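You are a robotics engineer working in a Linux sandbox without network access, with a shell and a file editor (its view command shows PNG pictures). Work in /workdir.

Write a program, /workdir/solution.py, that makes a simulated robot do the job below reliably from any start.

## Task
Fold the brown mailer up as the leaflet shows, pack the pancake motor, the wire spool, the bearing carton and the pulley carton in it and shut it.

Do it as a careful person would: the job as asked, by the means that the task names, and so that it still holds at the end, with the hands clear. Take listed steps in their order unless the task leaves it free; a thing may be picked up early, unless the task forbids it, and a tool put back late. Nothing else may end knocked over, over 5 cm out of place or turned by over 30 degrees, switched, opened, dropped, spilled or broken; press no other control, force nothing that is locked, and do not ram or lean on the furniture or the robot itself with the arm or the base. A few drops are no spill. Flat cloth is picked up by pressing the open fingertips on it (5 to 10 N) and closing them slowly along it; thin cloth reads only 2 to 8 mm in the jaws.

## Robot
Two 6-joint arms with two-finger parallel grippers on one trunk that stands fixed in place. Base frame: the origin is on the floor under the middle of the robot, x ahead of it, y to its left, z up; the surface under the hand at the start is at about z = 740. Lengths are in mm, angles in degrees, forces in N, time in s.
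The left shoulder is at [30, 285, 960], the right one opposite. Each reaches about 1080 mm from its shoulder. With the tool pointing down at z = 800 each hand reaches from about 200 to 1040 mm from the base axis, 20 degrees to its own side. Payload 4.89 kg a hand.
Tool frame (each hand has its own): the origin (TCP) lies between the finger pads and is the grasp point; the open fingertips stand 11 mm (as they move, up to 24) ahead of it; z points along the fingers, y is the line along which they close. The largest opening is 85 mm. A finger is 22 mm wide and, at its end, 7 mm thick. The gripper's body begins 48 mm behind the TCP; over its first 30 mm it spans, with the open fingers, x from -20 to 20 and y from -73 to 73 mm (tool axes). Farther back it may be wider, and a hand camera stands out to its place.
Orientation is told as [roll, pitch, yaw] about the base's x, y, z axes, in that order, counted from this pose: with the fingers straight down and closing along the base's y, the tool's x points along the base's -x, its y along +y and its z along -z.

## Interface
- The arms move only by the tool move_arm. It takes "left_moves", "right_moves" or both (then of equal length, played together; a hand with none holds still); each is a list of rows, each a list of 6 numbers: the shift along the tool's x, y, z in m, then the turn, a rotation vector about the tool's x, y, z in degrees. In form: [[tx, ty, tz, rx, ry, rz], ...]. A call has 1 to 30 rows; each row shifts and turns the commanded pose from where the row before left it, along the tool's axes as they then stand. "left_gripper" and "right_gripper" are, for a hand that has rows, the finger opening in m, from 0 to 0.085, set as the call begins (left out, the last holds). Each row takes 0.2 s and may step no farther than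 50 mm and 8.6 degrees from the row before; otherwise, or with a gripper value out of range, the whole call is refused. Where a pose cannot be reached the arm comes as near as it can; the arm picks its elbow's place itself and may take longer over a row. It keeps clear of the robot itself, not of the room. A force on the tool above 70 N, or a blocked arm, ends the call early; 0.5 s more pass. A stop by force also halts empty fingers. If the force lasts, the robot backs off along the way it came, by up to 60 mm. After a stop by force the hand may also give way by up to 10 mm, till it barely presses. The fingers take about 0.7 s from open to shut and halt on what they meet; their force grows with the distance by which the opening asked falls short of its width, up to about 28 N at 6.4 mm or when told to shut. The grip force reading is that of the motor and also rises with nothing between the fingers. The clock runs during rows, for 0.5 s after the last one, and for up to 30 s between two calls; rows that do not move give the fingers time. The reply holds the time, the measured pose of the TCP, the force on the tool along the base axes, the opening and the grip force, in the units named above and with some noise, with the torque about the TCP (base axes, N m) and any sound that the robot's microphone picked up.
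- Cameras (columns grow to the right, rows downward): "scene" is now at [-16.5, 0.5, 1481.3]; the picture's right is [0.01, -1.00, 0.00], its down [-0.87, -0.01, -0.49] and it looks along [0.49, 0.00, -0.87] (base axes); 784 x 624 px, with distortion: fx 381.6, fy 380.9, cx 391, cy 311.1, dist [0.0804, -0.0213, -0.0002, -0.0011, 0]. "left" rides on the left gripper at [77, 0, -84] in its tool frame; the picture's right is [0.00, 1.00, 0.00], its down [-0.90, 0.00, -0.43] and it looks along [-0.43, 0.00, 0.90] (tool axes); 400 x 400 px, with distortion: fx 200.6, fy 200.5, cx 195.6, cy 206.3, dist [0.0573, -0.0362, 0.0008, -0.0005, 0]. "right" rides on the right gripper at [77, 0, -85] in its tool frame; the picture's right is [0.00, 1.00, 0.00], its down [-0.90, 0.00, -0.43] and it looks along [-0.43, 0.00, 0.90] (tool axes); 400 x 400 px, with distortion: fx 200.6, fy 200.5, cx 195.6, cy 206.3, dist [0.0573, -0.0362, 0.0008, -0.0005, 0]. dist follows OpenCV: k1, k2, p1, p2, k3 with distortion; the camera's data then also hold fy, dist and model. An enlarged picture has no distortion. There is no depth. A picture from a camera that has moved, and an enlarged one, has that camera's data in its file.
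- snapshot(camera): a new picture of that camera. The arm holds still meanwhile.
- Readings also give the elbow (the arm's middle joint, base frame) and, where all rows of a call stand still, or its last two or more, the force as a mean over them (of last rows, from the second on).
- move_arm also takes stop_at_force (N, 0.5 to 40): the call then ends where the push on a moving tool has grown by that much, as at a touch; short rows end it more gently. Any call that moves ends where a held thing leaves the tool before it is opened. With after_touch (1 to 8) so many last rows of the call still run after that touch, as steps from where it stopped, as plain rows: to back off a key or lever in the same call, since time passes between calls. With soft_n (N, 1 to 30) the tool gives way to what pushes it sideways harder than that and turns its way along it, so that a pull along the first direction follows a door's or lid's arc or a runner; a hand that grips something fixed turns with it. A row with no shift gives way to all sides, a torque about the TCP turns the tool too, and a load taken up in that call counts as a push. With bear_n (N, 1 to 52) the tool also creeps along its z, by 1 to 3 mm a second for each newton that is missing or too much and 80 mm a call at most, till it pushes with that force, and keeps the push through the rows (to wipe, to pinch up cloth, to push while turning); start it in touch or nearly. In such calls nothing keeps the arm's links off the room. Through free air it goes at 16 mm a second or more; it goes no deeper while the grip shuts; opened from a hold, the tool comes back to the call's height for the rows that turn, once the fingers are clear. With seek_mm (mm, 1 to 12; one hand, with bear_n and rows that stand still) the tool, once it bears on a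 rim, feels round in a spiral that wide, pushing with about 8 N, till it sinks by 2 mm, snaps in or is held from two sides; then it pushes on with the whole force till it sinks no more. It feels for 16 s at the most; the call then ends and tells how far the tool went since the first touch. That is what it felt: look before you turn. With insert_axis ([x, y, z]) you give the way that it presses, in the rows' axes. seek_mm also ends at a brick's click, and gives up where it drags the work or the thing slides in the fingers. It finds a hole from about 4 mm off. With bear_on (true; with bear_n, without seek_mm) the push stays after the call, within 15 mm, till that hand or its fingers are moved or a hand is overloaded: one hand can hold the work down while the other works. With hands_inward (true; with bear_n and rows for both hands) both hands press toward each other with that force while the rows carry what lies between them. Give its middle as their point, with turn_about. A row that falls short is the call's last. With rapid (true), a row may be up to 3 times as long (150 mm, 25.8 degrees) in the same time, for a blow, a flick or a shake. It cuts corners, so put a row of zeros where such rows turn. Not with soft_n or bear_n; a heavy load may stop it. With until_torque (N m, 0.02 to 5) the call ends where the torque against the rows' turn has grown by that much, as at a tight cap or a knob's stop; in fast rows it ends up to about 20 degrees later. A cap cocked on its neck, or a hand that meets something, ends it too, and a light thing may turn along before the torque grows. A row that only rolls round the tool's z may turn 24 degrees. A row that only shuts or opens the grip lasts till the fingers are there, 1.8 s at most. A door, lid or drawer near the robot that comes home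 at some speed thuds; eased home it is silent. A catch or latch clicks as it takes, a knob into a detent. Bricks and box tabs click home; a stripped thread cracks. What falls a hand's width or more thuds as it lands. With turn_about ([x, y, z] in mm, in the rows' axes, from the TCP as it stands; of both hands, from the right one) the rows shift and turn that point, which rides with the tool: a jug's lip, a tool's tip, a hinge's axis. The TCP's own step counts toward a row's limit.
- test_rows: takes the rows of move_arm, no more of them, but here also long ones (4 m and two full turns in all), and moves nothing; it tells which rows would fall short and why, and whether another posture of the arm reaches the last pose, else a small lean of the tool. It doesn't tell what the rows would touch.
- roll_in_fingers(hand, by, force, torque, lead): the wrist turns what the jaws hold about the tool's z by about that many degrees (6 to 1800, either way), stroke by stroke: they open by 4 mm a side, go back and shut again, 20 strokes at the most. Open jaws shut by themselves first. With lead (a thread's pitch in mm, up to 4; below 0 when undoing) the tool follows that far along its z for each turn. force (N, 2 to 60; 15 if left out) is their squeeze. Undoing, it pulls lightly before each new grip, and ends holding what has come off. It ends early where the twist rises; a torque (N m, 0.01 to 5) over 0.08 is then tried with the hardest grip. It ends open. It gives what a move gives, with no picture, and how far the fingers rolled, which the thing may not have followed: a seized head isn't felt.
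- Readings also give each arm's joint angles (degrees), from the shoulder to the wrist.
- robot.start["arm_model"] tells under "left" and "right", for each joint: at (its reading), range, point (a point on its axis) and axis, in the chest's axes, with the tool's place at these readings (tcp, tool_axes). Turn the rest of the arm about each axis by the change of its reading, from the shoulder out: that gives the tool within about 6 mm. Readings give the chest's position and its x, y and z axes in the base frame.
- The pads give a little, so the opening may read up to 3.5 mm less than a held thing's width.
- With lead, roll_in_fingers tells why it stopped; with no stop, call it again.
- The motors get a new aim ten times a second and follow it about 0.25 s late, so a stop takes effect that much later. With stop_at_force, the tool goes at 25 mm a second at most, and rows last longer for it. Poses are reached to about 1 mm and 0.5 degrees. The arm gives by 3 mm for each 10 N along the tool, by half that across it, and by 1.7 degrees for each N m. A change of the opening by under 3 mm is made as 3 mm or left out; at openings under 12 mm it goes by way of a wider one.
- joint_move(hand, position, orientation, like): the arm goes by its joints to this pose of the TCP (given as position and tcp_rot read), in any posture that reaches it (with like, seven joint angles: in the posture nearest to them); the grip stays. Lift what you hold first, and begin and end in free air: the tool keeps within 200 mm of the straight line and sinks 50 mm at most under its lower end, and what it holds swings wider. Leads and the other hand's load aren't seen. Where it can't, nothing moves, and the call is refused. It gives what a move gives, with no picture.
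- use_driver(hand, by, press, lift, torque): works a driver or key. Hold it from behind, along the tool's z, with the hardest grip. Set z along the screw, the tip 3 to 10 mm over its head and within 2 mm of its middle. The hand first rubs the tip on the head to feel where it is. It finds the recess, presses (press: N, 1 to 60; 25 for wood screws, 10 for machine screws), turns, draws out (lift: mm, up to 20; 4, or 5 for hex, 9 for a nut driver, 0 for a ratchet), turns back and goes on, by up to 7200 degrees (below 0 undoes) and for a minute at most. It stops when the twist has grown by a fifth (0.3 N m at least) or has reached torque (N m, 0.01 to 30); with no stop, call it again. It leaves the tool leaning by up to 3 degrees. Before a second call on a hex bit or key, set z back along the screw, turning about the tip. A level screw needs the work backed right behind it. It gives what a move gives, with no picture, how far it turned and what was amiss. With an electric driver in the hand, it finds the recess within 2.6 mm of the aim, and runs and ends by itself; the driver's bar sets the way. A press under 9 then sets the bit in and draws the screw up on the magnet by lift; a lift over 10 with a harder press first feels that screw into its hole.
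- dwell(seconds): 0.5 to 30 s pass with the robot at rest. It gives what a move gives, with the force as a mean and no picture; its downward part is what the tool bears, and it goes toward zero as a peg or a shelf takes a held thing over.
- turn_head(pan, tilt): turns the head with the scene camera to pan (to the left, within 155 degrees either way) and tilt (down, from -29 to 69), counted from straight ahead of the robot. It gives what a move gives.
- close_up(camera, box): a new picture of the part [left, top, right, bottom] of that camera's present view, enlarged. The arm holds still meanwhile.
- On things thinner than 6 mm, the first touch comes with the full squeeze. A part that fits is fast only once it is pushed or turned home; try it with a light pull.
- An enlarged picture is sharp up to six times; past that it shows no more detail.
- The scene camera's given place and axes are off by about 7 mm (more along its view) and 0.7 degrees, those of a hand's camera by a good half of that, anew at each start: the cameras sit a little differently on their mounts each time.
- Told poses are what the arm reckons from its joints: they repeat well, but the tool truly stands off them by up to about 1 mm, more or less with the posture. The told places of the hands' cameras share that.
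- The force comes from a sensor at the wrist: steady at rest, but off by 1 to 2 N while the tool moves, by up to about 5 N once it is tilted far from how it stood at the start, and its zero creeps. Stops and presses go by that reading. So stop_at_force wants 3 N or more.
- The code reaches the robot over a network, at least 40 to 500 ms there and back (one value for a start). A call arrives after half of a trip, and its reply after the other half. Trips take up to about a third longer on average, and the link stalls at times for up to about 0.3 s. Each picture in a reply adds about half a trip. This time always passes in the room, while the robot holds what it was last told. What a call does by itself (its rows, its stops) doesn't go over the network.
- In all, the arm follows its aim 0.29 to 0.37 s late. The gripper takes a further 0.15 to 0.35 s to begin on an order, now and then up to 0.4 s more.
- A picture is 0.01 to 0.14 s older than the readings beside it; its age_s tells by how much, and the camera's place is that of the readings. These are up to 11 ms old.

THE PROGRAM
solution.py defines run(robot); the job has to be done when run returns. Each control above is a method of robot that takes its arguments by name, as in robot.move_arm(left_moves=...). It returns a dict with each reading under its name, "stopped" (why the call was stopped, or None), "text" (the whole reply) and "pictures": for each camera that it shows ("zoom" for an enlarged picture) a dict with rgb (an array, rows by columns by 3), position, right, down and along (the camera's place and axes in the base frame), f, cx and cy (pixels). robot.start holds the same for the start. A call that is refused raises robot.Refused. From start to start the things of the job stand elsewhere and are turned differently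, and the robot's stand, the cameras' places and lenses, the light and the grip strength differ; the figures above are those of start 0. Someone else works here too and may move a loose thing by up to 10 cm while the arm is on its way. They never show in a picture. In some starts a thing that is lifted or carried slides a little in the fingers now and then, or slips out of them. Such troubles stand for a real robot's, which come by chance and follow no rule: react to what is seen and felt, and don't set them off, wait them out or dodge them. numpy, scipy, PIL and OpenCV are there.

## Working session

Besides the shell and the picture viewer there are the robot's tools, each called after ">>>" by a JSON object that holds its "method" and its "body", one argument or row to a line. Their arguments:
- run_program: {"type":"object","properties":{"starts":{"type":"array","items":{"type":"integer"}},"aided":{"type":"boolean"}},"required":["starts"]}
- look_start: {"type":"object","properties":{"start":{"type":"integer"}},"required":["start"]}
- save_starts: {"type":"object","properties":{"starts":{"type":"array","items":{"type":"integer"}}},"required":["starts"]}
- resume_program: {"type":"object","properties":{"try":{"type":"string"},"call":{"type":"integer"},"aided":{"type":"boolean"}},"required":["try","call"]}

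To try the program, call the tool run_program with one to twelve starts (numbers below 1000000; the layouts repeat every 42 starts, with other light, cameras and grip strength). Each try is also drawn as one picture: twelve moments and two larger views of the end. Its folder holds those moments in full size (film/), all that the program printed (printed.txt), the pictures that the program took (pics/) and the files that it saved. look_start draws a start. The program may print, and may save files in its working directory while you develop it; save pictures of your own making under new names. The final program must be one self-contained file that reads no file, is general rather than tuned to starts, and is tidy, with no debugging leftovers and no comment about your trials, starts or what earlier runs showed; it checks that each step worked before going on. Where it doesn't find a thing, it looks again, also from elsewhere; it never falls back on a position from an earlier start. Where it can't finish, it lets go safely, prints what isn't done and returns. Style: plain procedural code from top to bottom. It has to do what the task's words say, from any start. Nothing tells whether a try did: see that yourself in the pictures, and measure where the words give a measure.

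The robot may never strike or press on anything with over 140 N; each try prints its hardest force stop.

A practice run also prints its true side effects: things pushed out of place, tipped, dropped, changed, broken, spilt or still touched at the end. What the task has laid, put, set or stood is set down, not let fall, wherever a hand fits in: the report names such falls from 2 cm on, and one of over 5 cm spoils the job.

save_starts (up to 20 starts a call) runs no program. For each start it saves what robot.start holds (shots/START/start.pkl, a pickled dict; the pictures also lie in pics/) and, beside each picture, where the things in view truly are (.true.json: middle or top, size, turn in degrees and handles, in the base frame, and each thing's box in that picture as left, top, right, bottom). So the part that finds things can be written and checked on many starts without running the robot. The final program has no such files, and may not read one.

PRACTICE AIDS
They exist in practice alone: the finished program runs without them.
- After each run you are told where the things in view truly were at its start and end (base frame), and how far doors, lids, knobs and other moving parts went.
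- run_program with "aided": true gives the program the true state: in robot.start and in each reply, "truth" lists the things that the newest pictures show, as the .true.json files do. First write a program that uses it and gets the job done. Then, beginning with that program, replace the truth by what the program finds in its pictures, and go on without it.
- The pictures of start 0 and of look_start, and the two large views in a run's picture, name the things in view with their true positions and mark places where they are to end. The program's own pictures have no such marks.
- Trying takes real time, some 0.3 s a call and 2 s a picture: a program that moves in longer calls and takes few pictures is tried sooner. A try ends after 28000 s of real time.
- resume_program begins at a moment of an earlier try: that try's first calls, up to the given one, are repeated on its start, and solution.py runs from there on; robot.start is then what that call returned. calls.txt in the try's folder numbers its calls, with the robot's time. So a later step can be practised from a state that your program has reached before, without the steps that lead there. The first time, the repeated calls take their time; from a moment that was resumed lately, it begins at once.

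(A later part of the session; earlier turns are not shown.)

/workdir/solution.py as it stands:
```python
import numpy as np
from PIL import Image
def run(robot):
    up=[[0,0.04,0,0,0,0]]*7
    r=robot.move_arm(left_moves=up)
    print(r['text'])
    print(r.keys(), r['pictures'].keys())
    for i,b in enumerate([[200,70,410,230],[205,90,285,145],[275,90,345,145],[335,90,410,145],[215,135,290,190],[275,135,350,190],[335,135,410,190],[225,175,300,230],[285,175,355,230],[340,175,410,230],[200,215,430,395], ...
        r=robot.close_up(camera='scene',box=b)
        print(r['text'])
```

View /workdir/runs/002_start0/film.png

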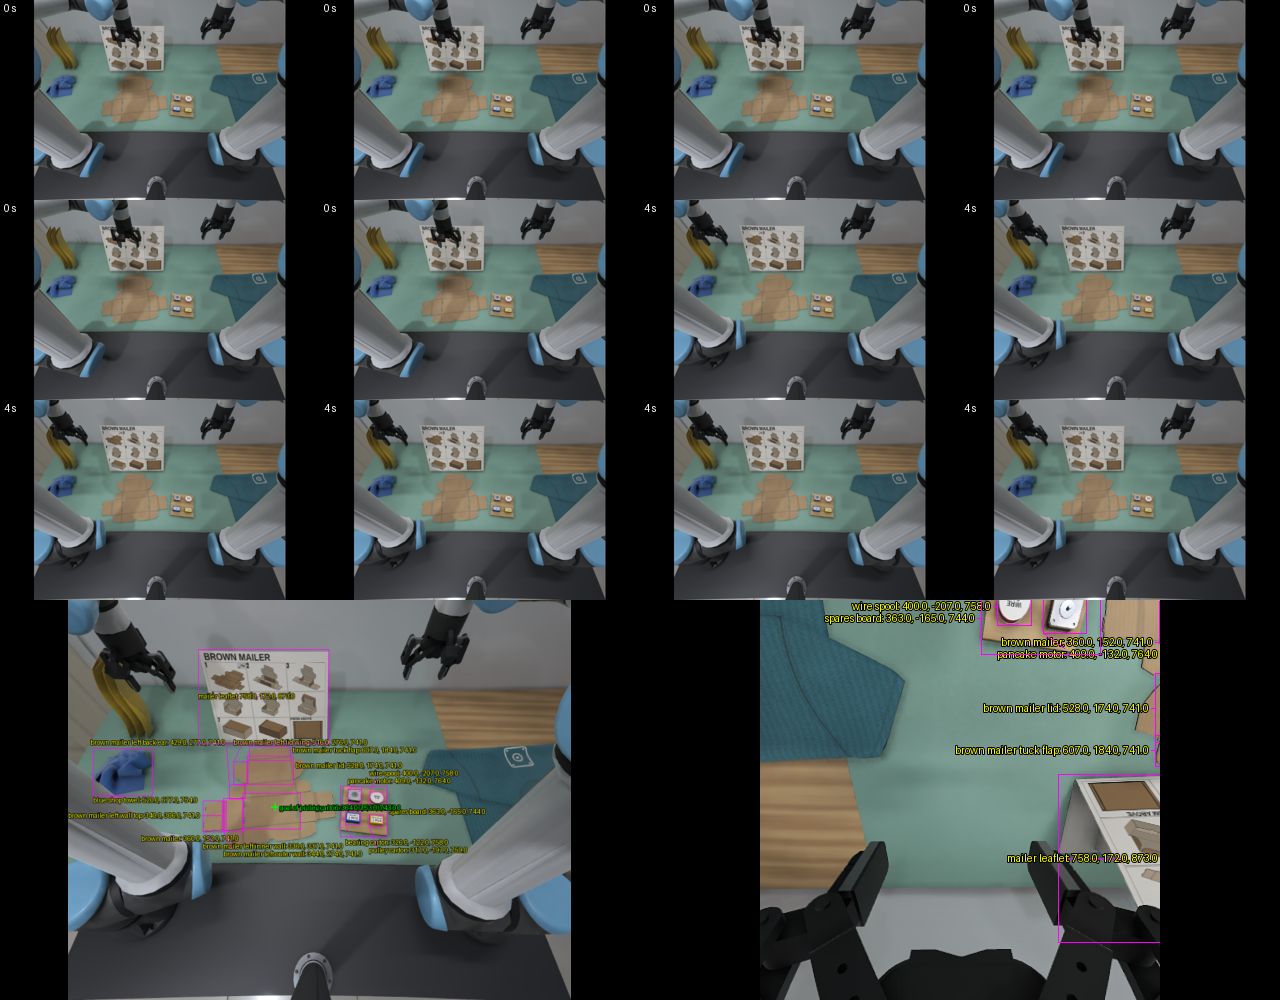

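View /workdir/tmp/m0.png

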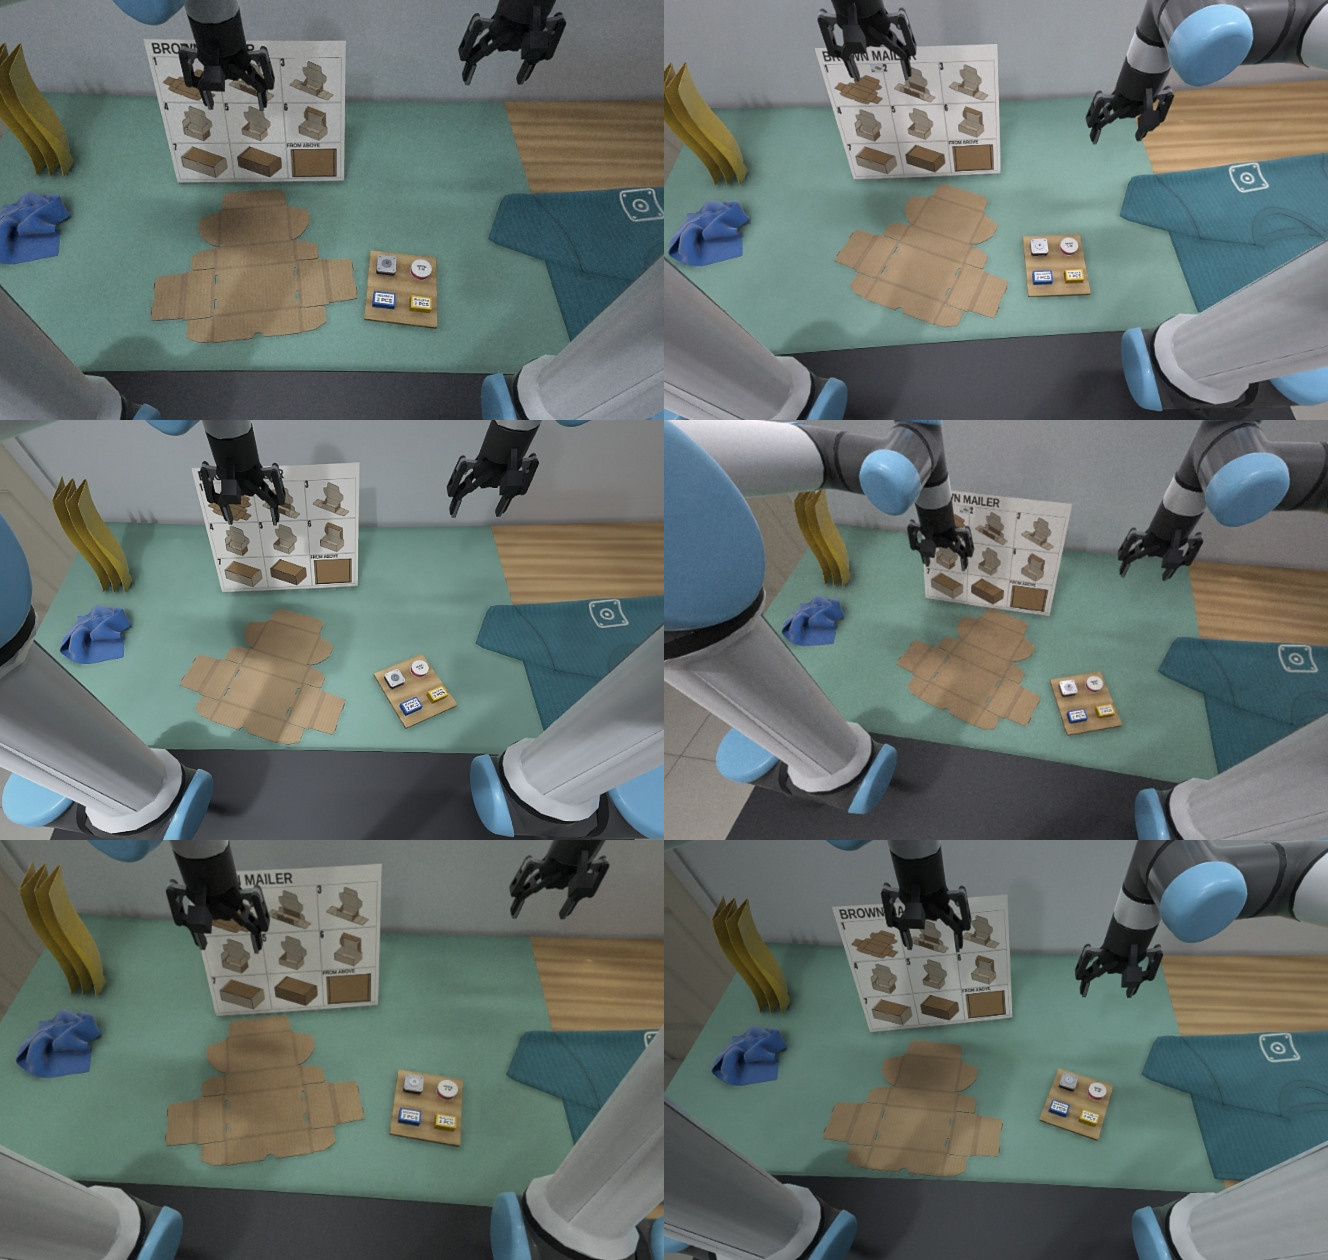

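View /workdir/runs/002_start0/pics/002_zoom.png

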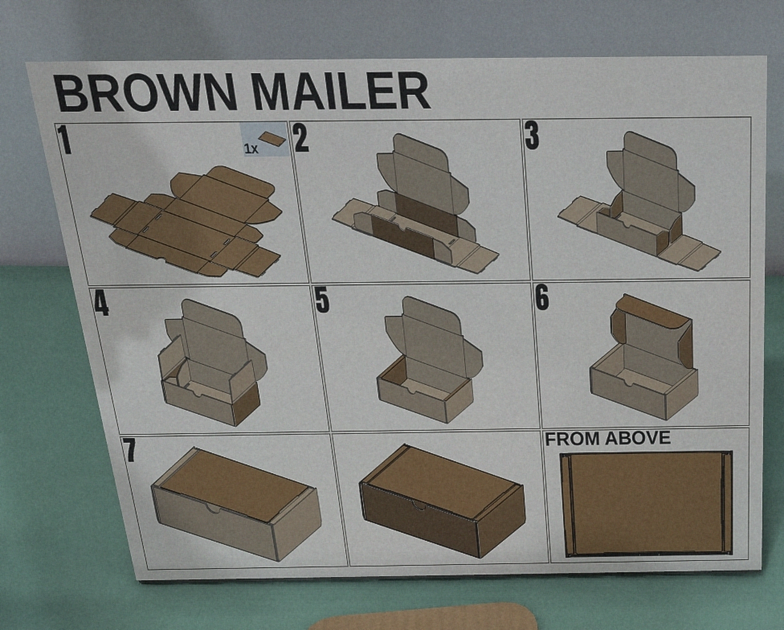

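View /workdir/runs/002_start0/pics/012_zoom.png

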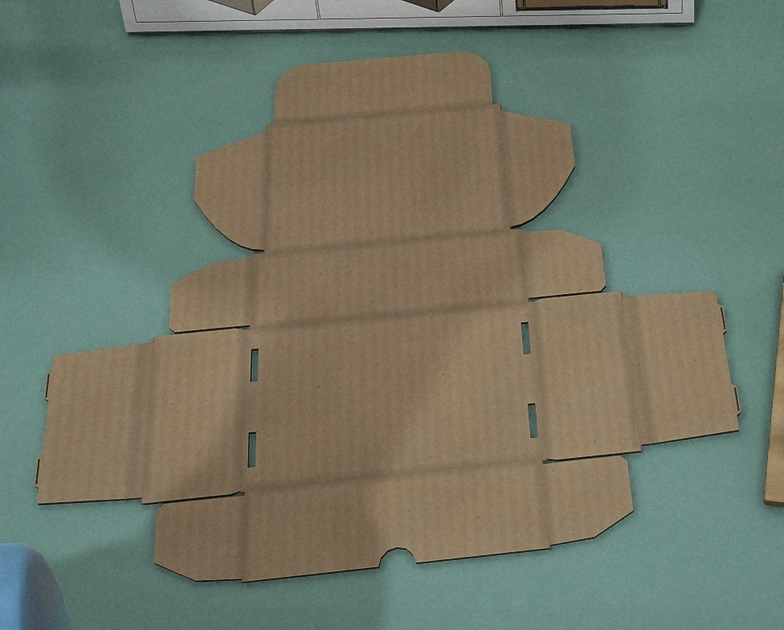

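View /workdir/runs/002_start0/pics/013_zoom.png

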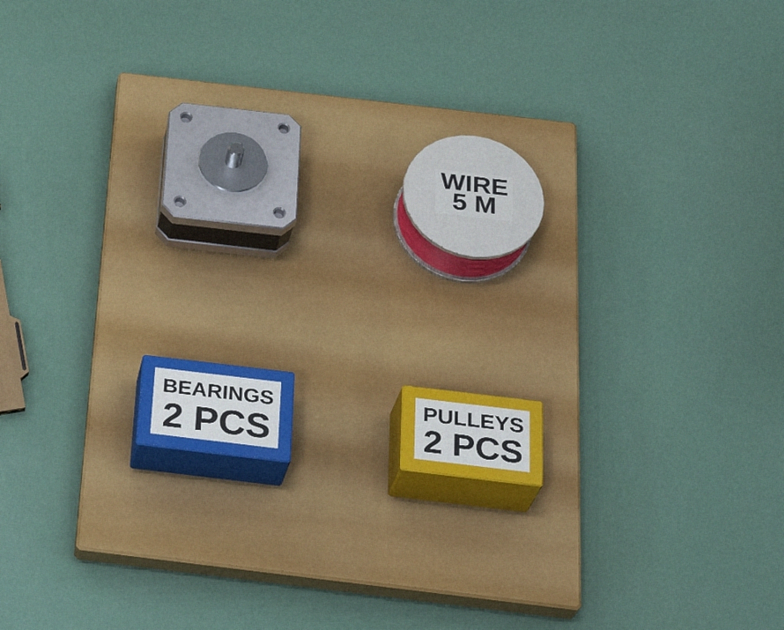

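```bash
cd /workdir; python3 - <<'E'
from PIL import Image
W=Image.new('RGB',(500*3,400*3))
for i in range(9):
    im=Image.open(f'runs/002_start0/pics/{i+3:03d}_zoom.png'); im.thumbnail((500,400)); W.paste(im,((i%3)*500,(i//3)*400))
W.save('tmp/leaf.png')
E
```

```text
(no output)
```

View /workdir/tmp/leaf.png

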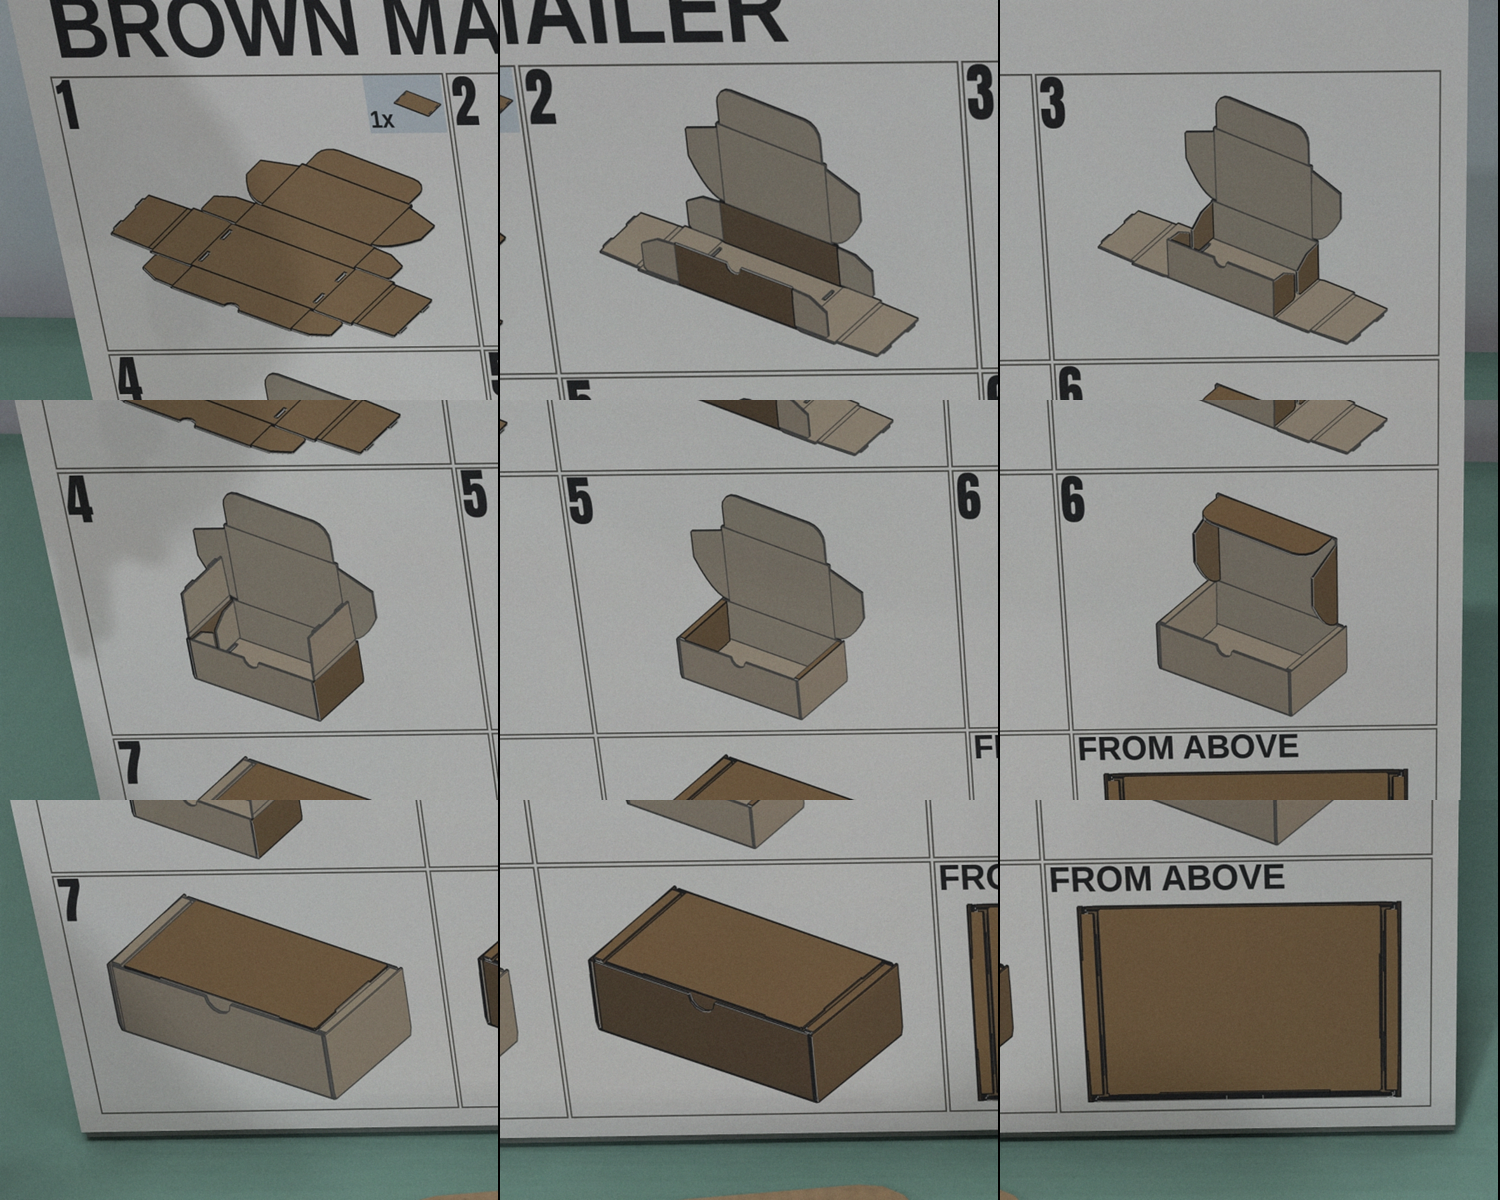

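```bash
cd /workdir; python3 - <<'E'
import json,numpy as np,cv2,glob
c=json.load(open('runs/002_start0/pics/012_zoom.json'));im=cv2.imread('runs/002_start0/pics/012_zoom.png')
S=3
u,v=np.meshgrid(np.arange(-240*S,240*S)/S,np.arange(300*S,-140*S,-1)/S)
a=np.radians(-82.7)
X=360+u*np.cos(a)-v*np.sin(a);Y=152+u*np.sin(a)+v*np.cos(a)
P=np.stack([X,Y,np.full_like(X,743)],-1)-np.array(c['position'])
z=P@c['along'];px=P@c['right']/z*c['f']+c['cx'];py=P@c['down']/z*c['f']+c['cy']
o=cv2.remap(im,px.astype('f4'),py.astype('f4'),cv2.INTER_CUBIC)
o=cv2.convertScaleAbs(o,alpha=1.5)
for k in range(-220,240,20):
    cv2.line(o,((k+240)*S,0),((k+240)*S,12),(0,0,255));cv2.putText(o,str(k),((k+240)*S-12,26),0,.4,(0,0,0))
for k in range(-120,300,20):
    cv2.line(o,(0,(300-k)*S),(12,(300-k)*S),(0,0,255));cv2.putText(o,str(k),(14,(300-k)*S+4),0,.4,(0,0,0))
cv2.imwrite('tmp/rect.png',o)
# truth parts in mailer frame
from collections import defaultdict
D=defaultdict(list)
for f in glob.glob('shots/*/pics/*.true.json'):
    T={t['name']:t for t in json.load(open(f))['things']}
    S0={t['name']:t for t in json.load(open(f.rsplit('/',1)[0]+'/000_scene.true.json'))['things']}
    m=S0['brown mailer'];a=np.radians(m['yaw']);R=np.array([[np.cos(a),np.sin(a),0],[-np.sin(a),np.cos(a),0],[0,0,1]])
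    for n,t in T.items():
        if 'pivot' in t: D[n].append(np.r_[R@(np.array(t['centre'])-m['centre']),R@(np.array(t['pivot'])-m['centre']),R@t['axis'],t['shut_open'], R@(np.array(t['handles'][0])-m['centre']) if 'handles' in t else [0,0,0]])
np.set_printoptions(suppress=True,precision=1,linewidth=200)
for n in D: print(n,len(D[n]),np.mean(D[n],0))
E
```

```text
brown mailer left lid wing 60 [-103.3  170.3    0.   -82.1  167.7    0.     0.     1.     0.    90.     0.  -123.1  182.1    0. ]
brown mailer left back ear 57 [-114.9   84.     0.   -89.9   86.1    0.     0.     1.     0.    90.     0.  -134.5   80.1    0. ]
brown mailer lid 60 [ -0.1 169.4   0.    0.  114.5   0.    1.   -0.    0.   90.    0.    0.    0.    0. ]
brown mailer back wall 60 [-0.  85.6  0.   0.  56.5  0.   1.  -0.   0.  90.   0.   0.   0.   0. ]
brown mailer tuck flap 60 [ -0.1 249.6   0.   -0.1 224.1   0.    1.   -0.    0.   90.    0.    0.  267.2   0. ]
brown mailer left outer wall 30 [-122.4    0.1    0.   -93.4    0.1    0.     0.     1.     0.    90.     0.     0.     0.     0. ]
brown mailer left wall top 18 [-154.9    0.4    0.  -151.4    0.6    0.     0.     1.     0.    90.     0.     0.     0.     0. ]
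brown mailer left inner wall 9 [-186.6    1.4    0.  -158.     1.     0.     0.     1.     0.    90.     0.  -207.1    1.     0. ]
brown mailer right lid wing 57 [103.3 170.3   0.   81.9 167.8   0.    0.   -1.    0.   90.    0.  122.9 182.    0. ]
brown mailer right back ear 48 [114.7  84.3   0.   89.8  86.4   0.    0.   -1.    0.   90.    0.  134.4  80.2   0. ]
brown mailer right inner wall 9 [186.7   0.    0.  158.   -0.5   0.   -0.   -1.    0.   90.    0.  207.7  -0.7   0. ]
brown mailer right outer wall 24 [122.5   0.3   0.   93.2   0.3   0.    0.   -1.    0.   90.    0.    0.    0.    0. ]
brown mailer right wall top 9 [154.7   0.5   0.  151.3   0.7   0.    0.   -1.    0.   90.    0.    0.    0.    0. ]
```

View /workdir/tmp/rect.png

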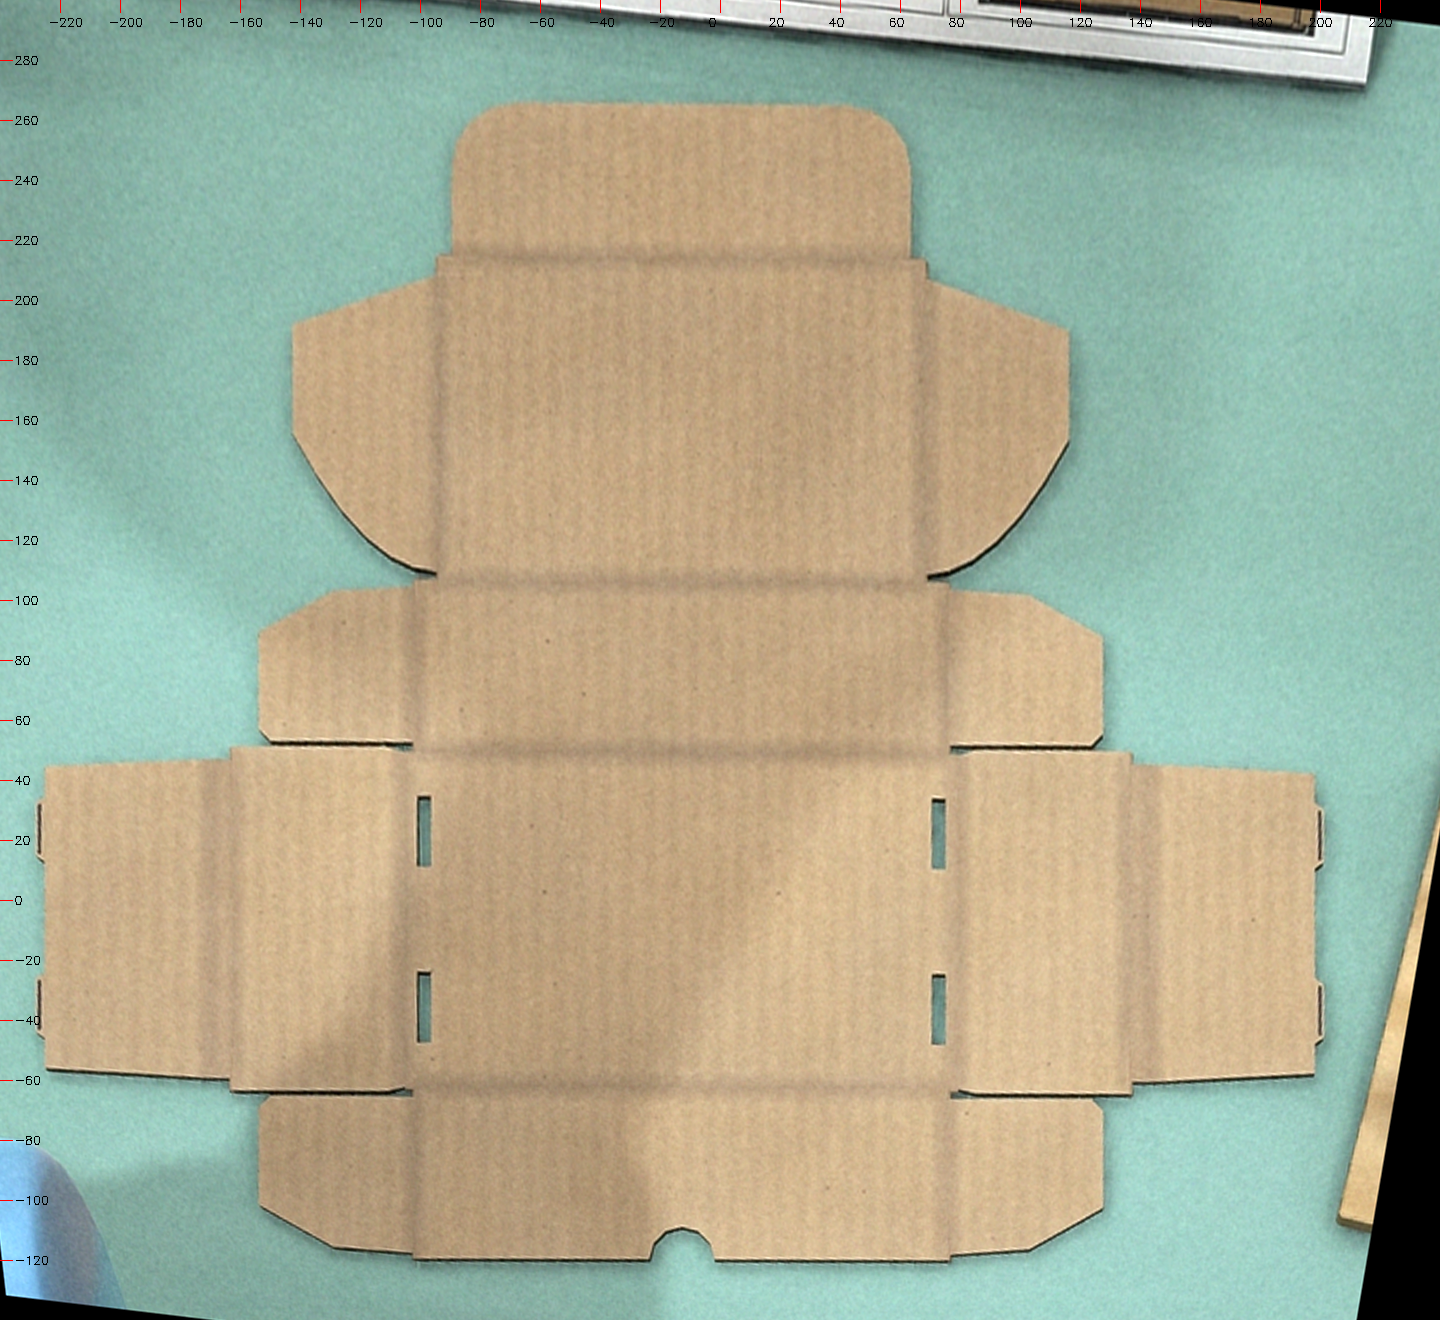

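```bash
cd /workdir
cat > lib.py <<'E'
import numpy as np
from scipy.spatial.transform import Rotation as Rot
np.set_printoptions(suppress=True, precision=1, linewidth=200)
R0 = np.diag([-1.0, 1.0, -1.0])
S = {}
HANDS = ('left', 'right')
def A(*x): return np.array(x, float)
def unit(v): v = np.asarray(v, float); return v / np.linalg.norm(v)
def rot(axis, deg): return Rot.from_rotvec(unit(axis) * np.radians(deg)).as_matrix()
def measured(h):
    r = S['r']
    return np.array(r[h + '_position'], float), Rot.from_euler('xyz', r[h + '_tcp_rot'], degrees=True).as_matrix() @ R0
def init(robot):
    S['robot'] = robot; S['r'] = robot.start
    S['cmd'] = {h: measured(h) for h in HANDS}
    S['open'] = {h: float(robot.start[h + '_opening']) for h in HANDS}
def tiplen(o):
    y = 37 - (85.4 - o) / 2
    return 11 + np.sqrt(57.5 ** 2 - y * y) - 44.2
def setframe(x, y, yaw, z=740.):
    S['O'] = A(x, y, z); S['M'] = rot([0, 0, 1], yaw)
def tool(cam, lean=(0, 0), ):
    """cam: heading of camera side (deg in mailer frame, 0=+u, 90=+v). lean: (heading, deg) direction to which the wrist leans."""
    R = rot([0, 0, 1], cam) @ np.diag([1., -1., -1.])
    h, a = lean
    return rot([-np.sin(np.radians(h)), np.cos(np.radians(h)), 0], a) @ R
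def at(p, R, off=(0, 0, 24)):
    """pose (base) that puts tool point off at mailer point p with mailer-frame orientation R"""
    Rb = S['M'] @ R
    return S['O'] + S['M'] @ np.asarray(p, float) - Rb @ np.asarray(off, float), Rb
def where(h, off=(0, 0, 24)):
    p, R = measured(h)
    return S['M'].T @ (p + R @ np.asarray(off, float) - S['O'])
def force(h): return S['M'].T @ np.array(S['r'][h + '_contact_force'], float)
def between(a, b, t):
    rv = Rot.from_matrix(a[1].T @ b[1]).as_rotvec()
    return a[0] + (b[0] - a[0]) * t, a[1] @ Rot.from_rotvec(rv * t).as_matrix()
def row(a, b):
    return list(a[1].T @ (b[0] - a[0]) / 1000) + list(np.degrees(Rot.from_matrix(a[1].T @ b[1]).as_rotvec()))
def plan(paths, step, turn):
    n = max(len(p) for p in paths.values())
    rows = {h: [] for h in paths}; poses = {h: [] for h in paths}; cur = {h: S['cmd'][h] for h in paths}
    for i in range(n):
        tgt = {h: paths[h][min(i, len(paths[h]) - 1)] for h in paths}
        k = 1
        for h in paths:
            r = np.array(row(cur[h], tgt[h]))
            k = max(k, int(np.ceil(np.linalg.norm(r[:3]) * 1000 / step - 1e-6)), int(np.ceil(np.linalg.norm(r[3:]) / turn - 1e-6)))
        for h in paths:
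            last = cur[h]
            for j in range(1, k + 1):
                nx = between(cur[h], tgt[h], j / k); rows[h].append([float(x) for x in row(last, nx)]); poses[h].append(nx); last = nx
            cur[h] = tgt[h]
    return rows, poses
def go(left=None, right=None, lg=None, rg=None, step=40., turn=8., wait=0, **kw):
    paths = {}
    for h, p, g in (('left', left, lg), ('right', right, rg)):
        if p is None and g is not None: p = S['cmd'][h]
        if p is not None: paths[h] = [p] if isinstance(p, tuple) else list(p)
        if g is not None: kw[h + '_gripper'] = g / 1000; S['open'][h] = g
    rows, poses = plan(paths, step, turn)
    for h in paths:
        rows[h] += [[0.] * 6] * wait; poses[h] += [poses[h][-1]] * wait
    n = len(next(iter(rows.values())))
    for i in range(0, n, 30):
        r = S['robot'].move_arm(**{h + '_moves': rows[h][i:i + 30] for h in paths}, **kw)
        S['r'] = r
        for h in paths:
            S['cmd'][h] = measured(h) if (r['stopped'] or 'bear_n' in kw or 'soft_n' in kw) else poses[h][min(n, i + 30) - 1]
        extra = [l for l in r['text'].split('\n') if not l.startswith(('left_', 'right_', 'time_s', 'chest', 'head', 'left joints', 'right joints'))]
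        if extra or r['stopped']: print('   !!', r['time_s'], r['stopped'], extra)
        if r['stopped']: break
    return r
def shift(h, d):
    p, R = S['cmd'][h]
    return p + S['M'] @ np.asarray(d, float), R
def rep(tag=''):
    r = S['r']; s = f"{tag:10s} t={r['time_s']:.0f}"
    for h in HANDS:
        e = S['M'].T @ (measured(h)[0] - S['cmd'][h][0]); ea = np.linalg.norm(row(measured(h), S['cmd'][h])[3:])
        s += f" | {h[0]} {where(h, (0, 0, tiplen(r[h + '_opening'])))} e{e} {ea:.1f} F{force(h)} o{r[h + '_opening']:.0f}"
    print(s)
def project(c, P):
    P = np.asarray(P, float) - c['position']
    x, y = P @ c['right'] / (P @ c['along']), P @ c['down'] / (P @ c['along'])
    if 'dist' in c:
        k1, k2, p1, p2, k3 = c['dist']; r2 = x * x + y * y; g = 1 + k1 * r2 + k2 * r2 ** 2 + k3 * r2 ** 3
        x, y = x * g + 2 * p1 * x * y + p2 * (r2 + 2 * x * x), y * g + p1 * (r2 + 2 * y * y) + 2 * p2 * x * y
    return np.stack([x * c['f'] + c['cx'], y * c.get('fy', c['f']) + c['cy']], -1)
def angles(r):
    return {t['name'].replace('brown mailer ', ''): t['now'] for t in r.get('truth', []) if 'now' in t}
def see(tag='', c=(0, 30, 30), half=200):
    if 'scene' not in S:
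        S['scene'] = S['robot'].start['pictures'].get('scene') or S['robot'].snapshot(camera='scene')['pictures']['scene']
    cam = S['scene']; P = S['O'] + S['M'] @ np.array(c, float)
    q = project(cam, P); k = half * cam['f'] / ((P - cam['position']) @ cam['along'])
    r = S['robot'].close_up(camera='scene', box=[int(q[0] - k), int(q[1] - .8 * k), int(q[0] + k), int(q[1] + .8 * k)])
    m = [t for t in r.get('truth', []) if t['name'] == 'brown mailer']
    print('SEE', tag, [(t['centre'], t['yaw'], t['tilt']) for t in m], angles(r))
    return r
def truthframe(r):
    T = {t['name']: t for t in r['truth']}
    m = T['brown mailer']; setframe(m['centre'][0], m['centre'][1], m['yaw'])
E
cat > mk.sh <<'E'
#!/bin/bash
cat /workdir/lib.py "$@" > /workdir/solution.py
E
chmod +x mk.sh
cat > e1.py <<'E'
def run(robot):
    init(robot); truthframe(robot.start); setframe(360,152,-82.8)
    RL = tool(180,(180,20)); RR = tool(-90)
    go(left=[at((-60,0,150),RL)], right=[at((40,-140,150),RR)], lg=0, rg=0); rep('above')
    go(left=[at((-60,0,20),RL)], right=[at((40,-140,15),RR)]); rep('near')
    go(right=shift('right',(0,0,-25)), step=2, stop_at_force=4); rep('touchR')
    z0=where('right')[2]
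    go(right=shift('right',(0,0,0))); rep('zero')
    go(left=shift('left',(0,0,-25)), step=2, stop_at_force=4); rep('touchL')
    go(left=shift('left',(0,0,-4)), step=2); rep('pressL')
    go(left=shift('left',(0,0,0)), step=2); rep('pressL')
    go(right=at((40,-132,z0+1.2),RR), step=5); rep('pre')
    for k in range(9):
        go(right=shift('right',(0,1,0))); rep('in')
        if force('right')[1]<-5: break
    p0=where('right'); 
    see('contact')
    for a in (5,10,15,20,30,40,50):
        d=A(0,58*(1-np.cos(np.radians(a))),58*np.sin(np.radians(a)))
        go(right=at(p0+d,RR),step=2); rep(str(a))
        if a in (10,30,50): see(a)
    go(right=shift('right',(0,-30,0))); rep('off'); see('off')
    robot.dwell(seconds=20); see('20s')
    robot.snapshot(camera='right');robot.snapshot(camera='left')
E
./mk.sh e1.py
```

```text
(no output)
```

>>> {"method": "run_program", "body": {
  "starts": [0],
  "aided": true
}}

```text
start 0: the program ran to its end; ended at 59 s after 34 calls; force stops 0; side effects: mailer is still touched; picture: runs/003_start0/film.png
truly, at the start (base frame, mm): brown mailer middle [360.0, 152.0, 741.0], turned -83.0 degrees; pancake motor middle [409.0, -132.0, 764.0], turned -97.0 degrees; brown mailer inside top [364.0, 153.0, 743.0], turned -83.0 degrees; wire spool middle [400.0, -207.0, 758.0], turned -97.0 degrees; bearing carton middle [326.0, -122.0, 758.0], turned -97.0 degrees; pulley carton middle [317.0, -197.0, 759.0], turned -97.0 degrees; mailer leaflet middle [758.0, 172.0, 873.0], turned -88.0 degrees; brown mailer tuck flap middle [607.0, 184.0, 741.0], turned to -0.0 degrees (shut 90.0, open 0.0); brown mailer lid middle [528.0, 174.0, 741.0], turned to -0.0 degrees (shut 90.0, open 0.0); brown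 mailer right lid wing middle [542.0, 71.0, 741.0], turned to 0.0 degrees (shut 90.0, open 0.0); brown mailer left lid wing middle [516.0, 276.0, 741.0], turned to 0.0 degrees (shut 90.0, open 0.0); brown mailer back wall middle [445.0, 163.0, 741.0], turned to -0.0 degrees (shut 90.0, open 0.0); brown mailer right back ear middle [458.0, 49.0, 741.0], turned to 0.0 degrees (shut 90.0, open 0.0); brown mailer left back ear middle [429.0, 277.0, 741.0], turned to 0.0 degrees (shut 90.0, open 0.0); brown mailer right outer wall middle [375.0, 31.0, 741.0], turned to -0.0 degrees (shut 90.0, open 0.0); brown mailer left outer wall middle [344.0, 274.0, 741.0], turned to -0.0 degrees (shut 90.0, open 0.0)
truly, at the end (base frame, mm): brown mailer middle [361.0, 153.0, 741.0], turned -82.0 degrees; pancake motor middle [409.0, -132.0, 764.0], turned -97.0 degrees; wire spool middle [400.0, -207.0, 758.0], turned -97.0 degrees; bearing carton middle [326.0, -122.0, 758.0], turned -97.0 degrees; pulley carton middle [317.0, -197.0, 759.0], turned -97.0 degrees; brown mailer left outer wall middle [344.0, 274.0, 741.0], turned to 0.0 degrees (shut 90.0, open 0.0); brown mailer left wall top middle [340.0, 306.0, 742.0], turned to -0.0 degrees (shut 90.0, open 0.0); brown mailer front wall middle [276.0, 141.0, 742.0], turned to 1.3 degrees (shut 90.0, open 0.0); brown mailer left front ear middle [262.0, 255.0, 742.0], turned to 0.0 degrees (shut 90.0, open 0.0); brown mailer left back ear middle [429.0, 278.0, 741.0], turned to 0.0 degrees (shut 90.0, open 0.0); brown mailer back wall middle [446.0, 164.0, 741.0], turned to 0.0 degrees (shut 90.0, open 0.0); brown mailer right front ear middle [293.0, 28.0, 742.0], turned to 0.0 degrees (shut 90.0, open 0.0); brown mailer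 left inner wall middle [336.0, 338.0, 742.0], turned to -0.0 degrees (shut 90.0, open 0.0); brown mailer right outer wall middle [377.0, 31.0, 741.0], turned to -0.0 degrees (shut 90.0, open 0.0); brown mailer left lid wing middle [516.0, 278.0, 741.0], turned to 0.0 degrees (shut 90.0, open 0.0); brown mailer lid middle [529.0, 176.0, 742.0], turned to -0.0 degrees (shut 90.0, open 0.0)
truly, parts that move: brown mailer tuck flap turns from 90 (shut) to 0 (open) degrees: -0 at the start, -0 to -0 on the way, -0 at the end; brown mailer lid turns from 90 (shut) to 0 (open) degrees: -0 at the start, -0 to -0 on the way, -0 at the end; brown mailer right lid wing turns from 90 (shut) to 0 (open) degrees: 0 at the start, 0 to 0 on the way, 0 at the end; brown mailer left lid wing turns from 90 (shut) to 0 (open) degrees: 0 at the start, 0 to 0 on the way, 0 at the end; brown mailer back wall turns from 90 (shut) to 0 (open) degrees: -0 at the start, -0 to -0 on the way, 0 at the end; brown mailer right back ear turns from 90 (shut) to 0 (open) degrees: 0 at the start, 0 to 0 on the way, 0 at the end; brown mailer left back ear turns from 90 (shut) to 0 (open) degrees: 0 at the start, 0 to 0 on the way, 0 at the end; brown mailer right outer wall turns from 90 (shut) to 0 (open) degrees: -0 at the start, -0 to -0 on the way, -0 at the end
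.2] o0 | r [  40.  -123.3    6.4] e[-0.   0.  -0.2] 0.1 F[ 0.3  0.3 -0.1] o0
10         t=28 | l [-60.2   0.2   6. ] e[-0.2  0.5  3.6] 0.2 F[ 0.7  0.8 13.6] o0 | r [  40.4 -122.3   11.5] e[ 0.4  0.3 -0.1] 0.1 F[-0.2  0.1 -0.4] o0
SEE 10 [([361.0, 153.0, 741.0], -82.0, 0)] {'left outer wall': 0.0, 'front wall': 1.3, 'left wall top': -0.0, 'right front ear': 0.0, 'left front ear': 0.0, 'left back ear': 0.0, 'back wall': 0.0, 'left inner wall': -0.0, 'right outer wall': -0.0, 'right wall top': -0.0}
15         t=29 | l [-60.2   0.2   6. ] e[-0.2  0.5  3.6] 0.2 F[ 0.7  0.8 13.5] o0 | r [  40.  -121.    16.4] e[-0.1  0.5 -0.1] 0.1 F[-0.6 -0.2  0.3] o0
20         t=31 | l [-60.2   0.2   6. ] e[-0.2  0.5  3.6] 0.2 F[ 0.5  1.  13.4] o0 | r [  40.3 -120.3   21. ] e[ 0.2 -0.3 -0.3] 0.1 F[0.1 0.3 0.5] o0
30         t=33 | l [-60.2   0.2   6. ] e[-0.2  0.5  3.6] 0.2 F[ 0.4  0.9 13.2] o0 | r [  40.2 -115.8   30. ] e[ 0.1 -0.1 -0.5] 0.1 F[-0.7  0.8 -0.1] o0
SEE 30 [([361.0, 153.0, 741.0], -82.0, 0)] {'left outer wall': 0.0, 'front wall': 1.3, 'left wall top': -0.0, 'right front ear': 0.0, 'left front ear': 0.0, 'left back ear': 0.0, 'back wall': 0.0, 'left inner wall': -0.0, 'right outer wall': -0.0, 'right wall top': -0.0}
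40         t=35 | l [-60.2   0.2   6. ] e[-0.2  0.5  3.6] 0.2 F[ 0.6  0.9 13.4] o0 | r [  39.4 -110.    38.8] e[-0.7 -0.   0. ] 0.1 F[ 0.1 -0.4  0. ] o0
50         t=37 | l [-60.2   0.2   6. ] e[-0.2  0.5  3.6] 0.2 F[ 0.7  0.7 13.6] o0 | r [  39.9 -102.6   45.7] e[-0.1  0.2 -0.2] 0.1 F[-0.6  0.1  0.4] o0
SEE 50 [([361.0, 153.0, 741.0], -82.0, 0)] {'left outer wall': 0.0, 'front wall': 1.3, 'left wall top': -0.0, 'left front ear': 0.0, 'left back ear': 0.0, 'right front ear': 0.0, 'back wall': 0.0, 'left inner wall': -0.0, 'right outer wall': -0.0, 'right wall top': -0.0}
off        t=38 | l [-60.2   0.2   6. ] e[-0.2  0.5  3.6] 0.2 F[ 0.7  0.  14.2] o0 | r [  39.6 -132.4   45.8] e[-0.5  0.3 -0.1] 0.2 F[0.1 0.8 0.5] o0
SEE off [([361.0, 153.0, 741.0], -82.0, 0)] {'left outer wall': 0.0, 'left wall top': -0.0, 'front wall': 1.3, 'left front ear': 0.0, 'left back ear': 0.0, 'back wall': 0.0, 'right front ear': 0.0, 'left inner wall': -0.0, 'right outer wall': -0.0, 'left lid wing': 0.0}
SEE 20s [([361.0, 153.0, 741.0], -82.0, 0)] {'left outer wall': 0.0, 'left wall top': -0.0, 'front wall': 1.3, 'left front ear': 0.0, 'left back ear': 0.0, 'back wall': 0.0, 'right front ear': 0.0, 'left inner wall': -0.0, 'right outer wall': -0.0, 'left lid wing': 0.0}
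```

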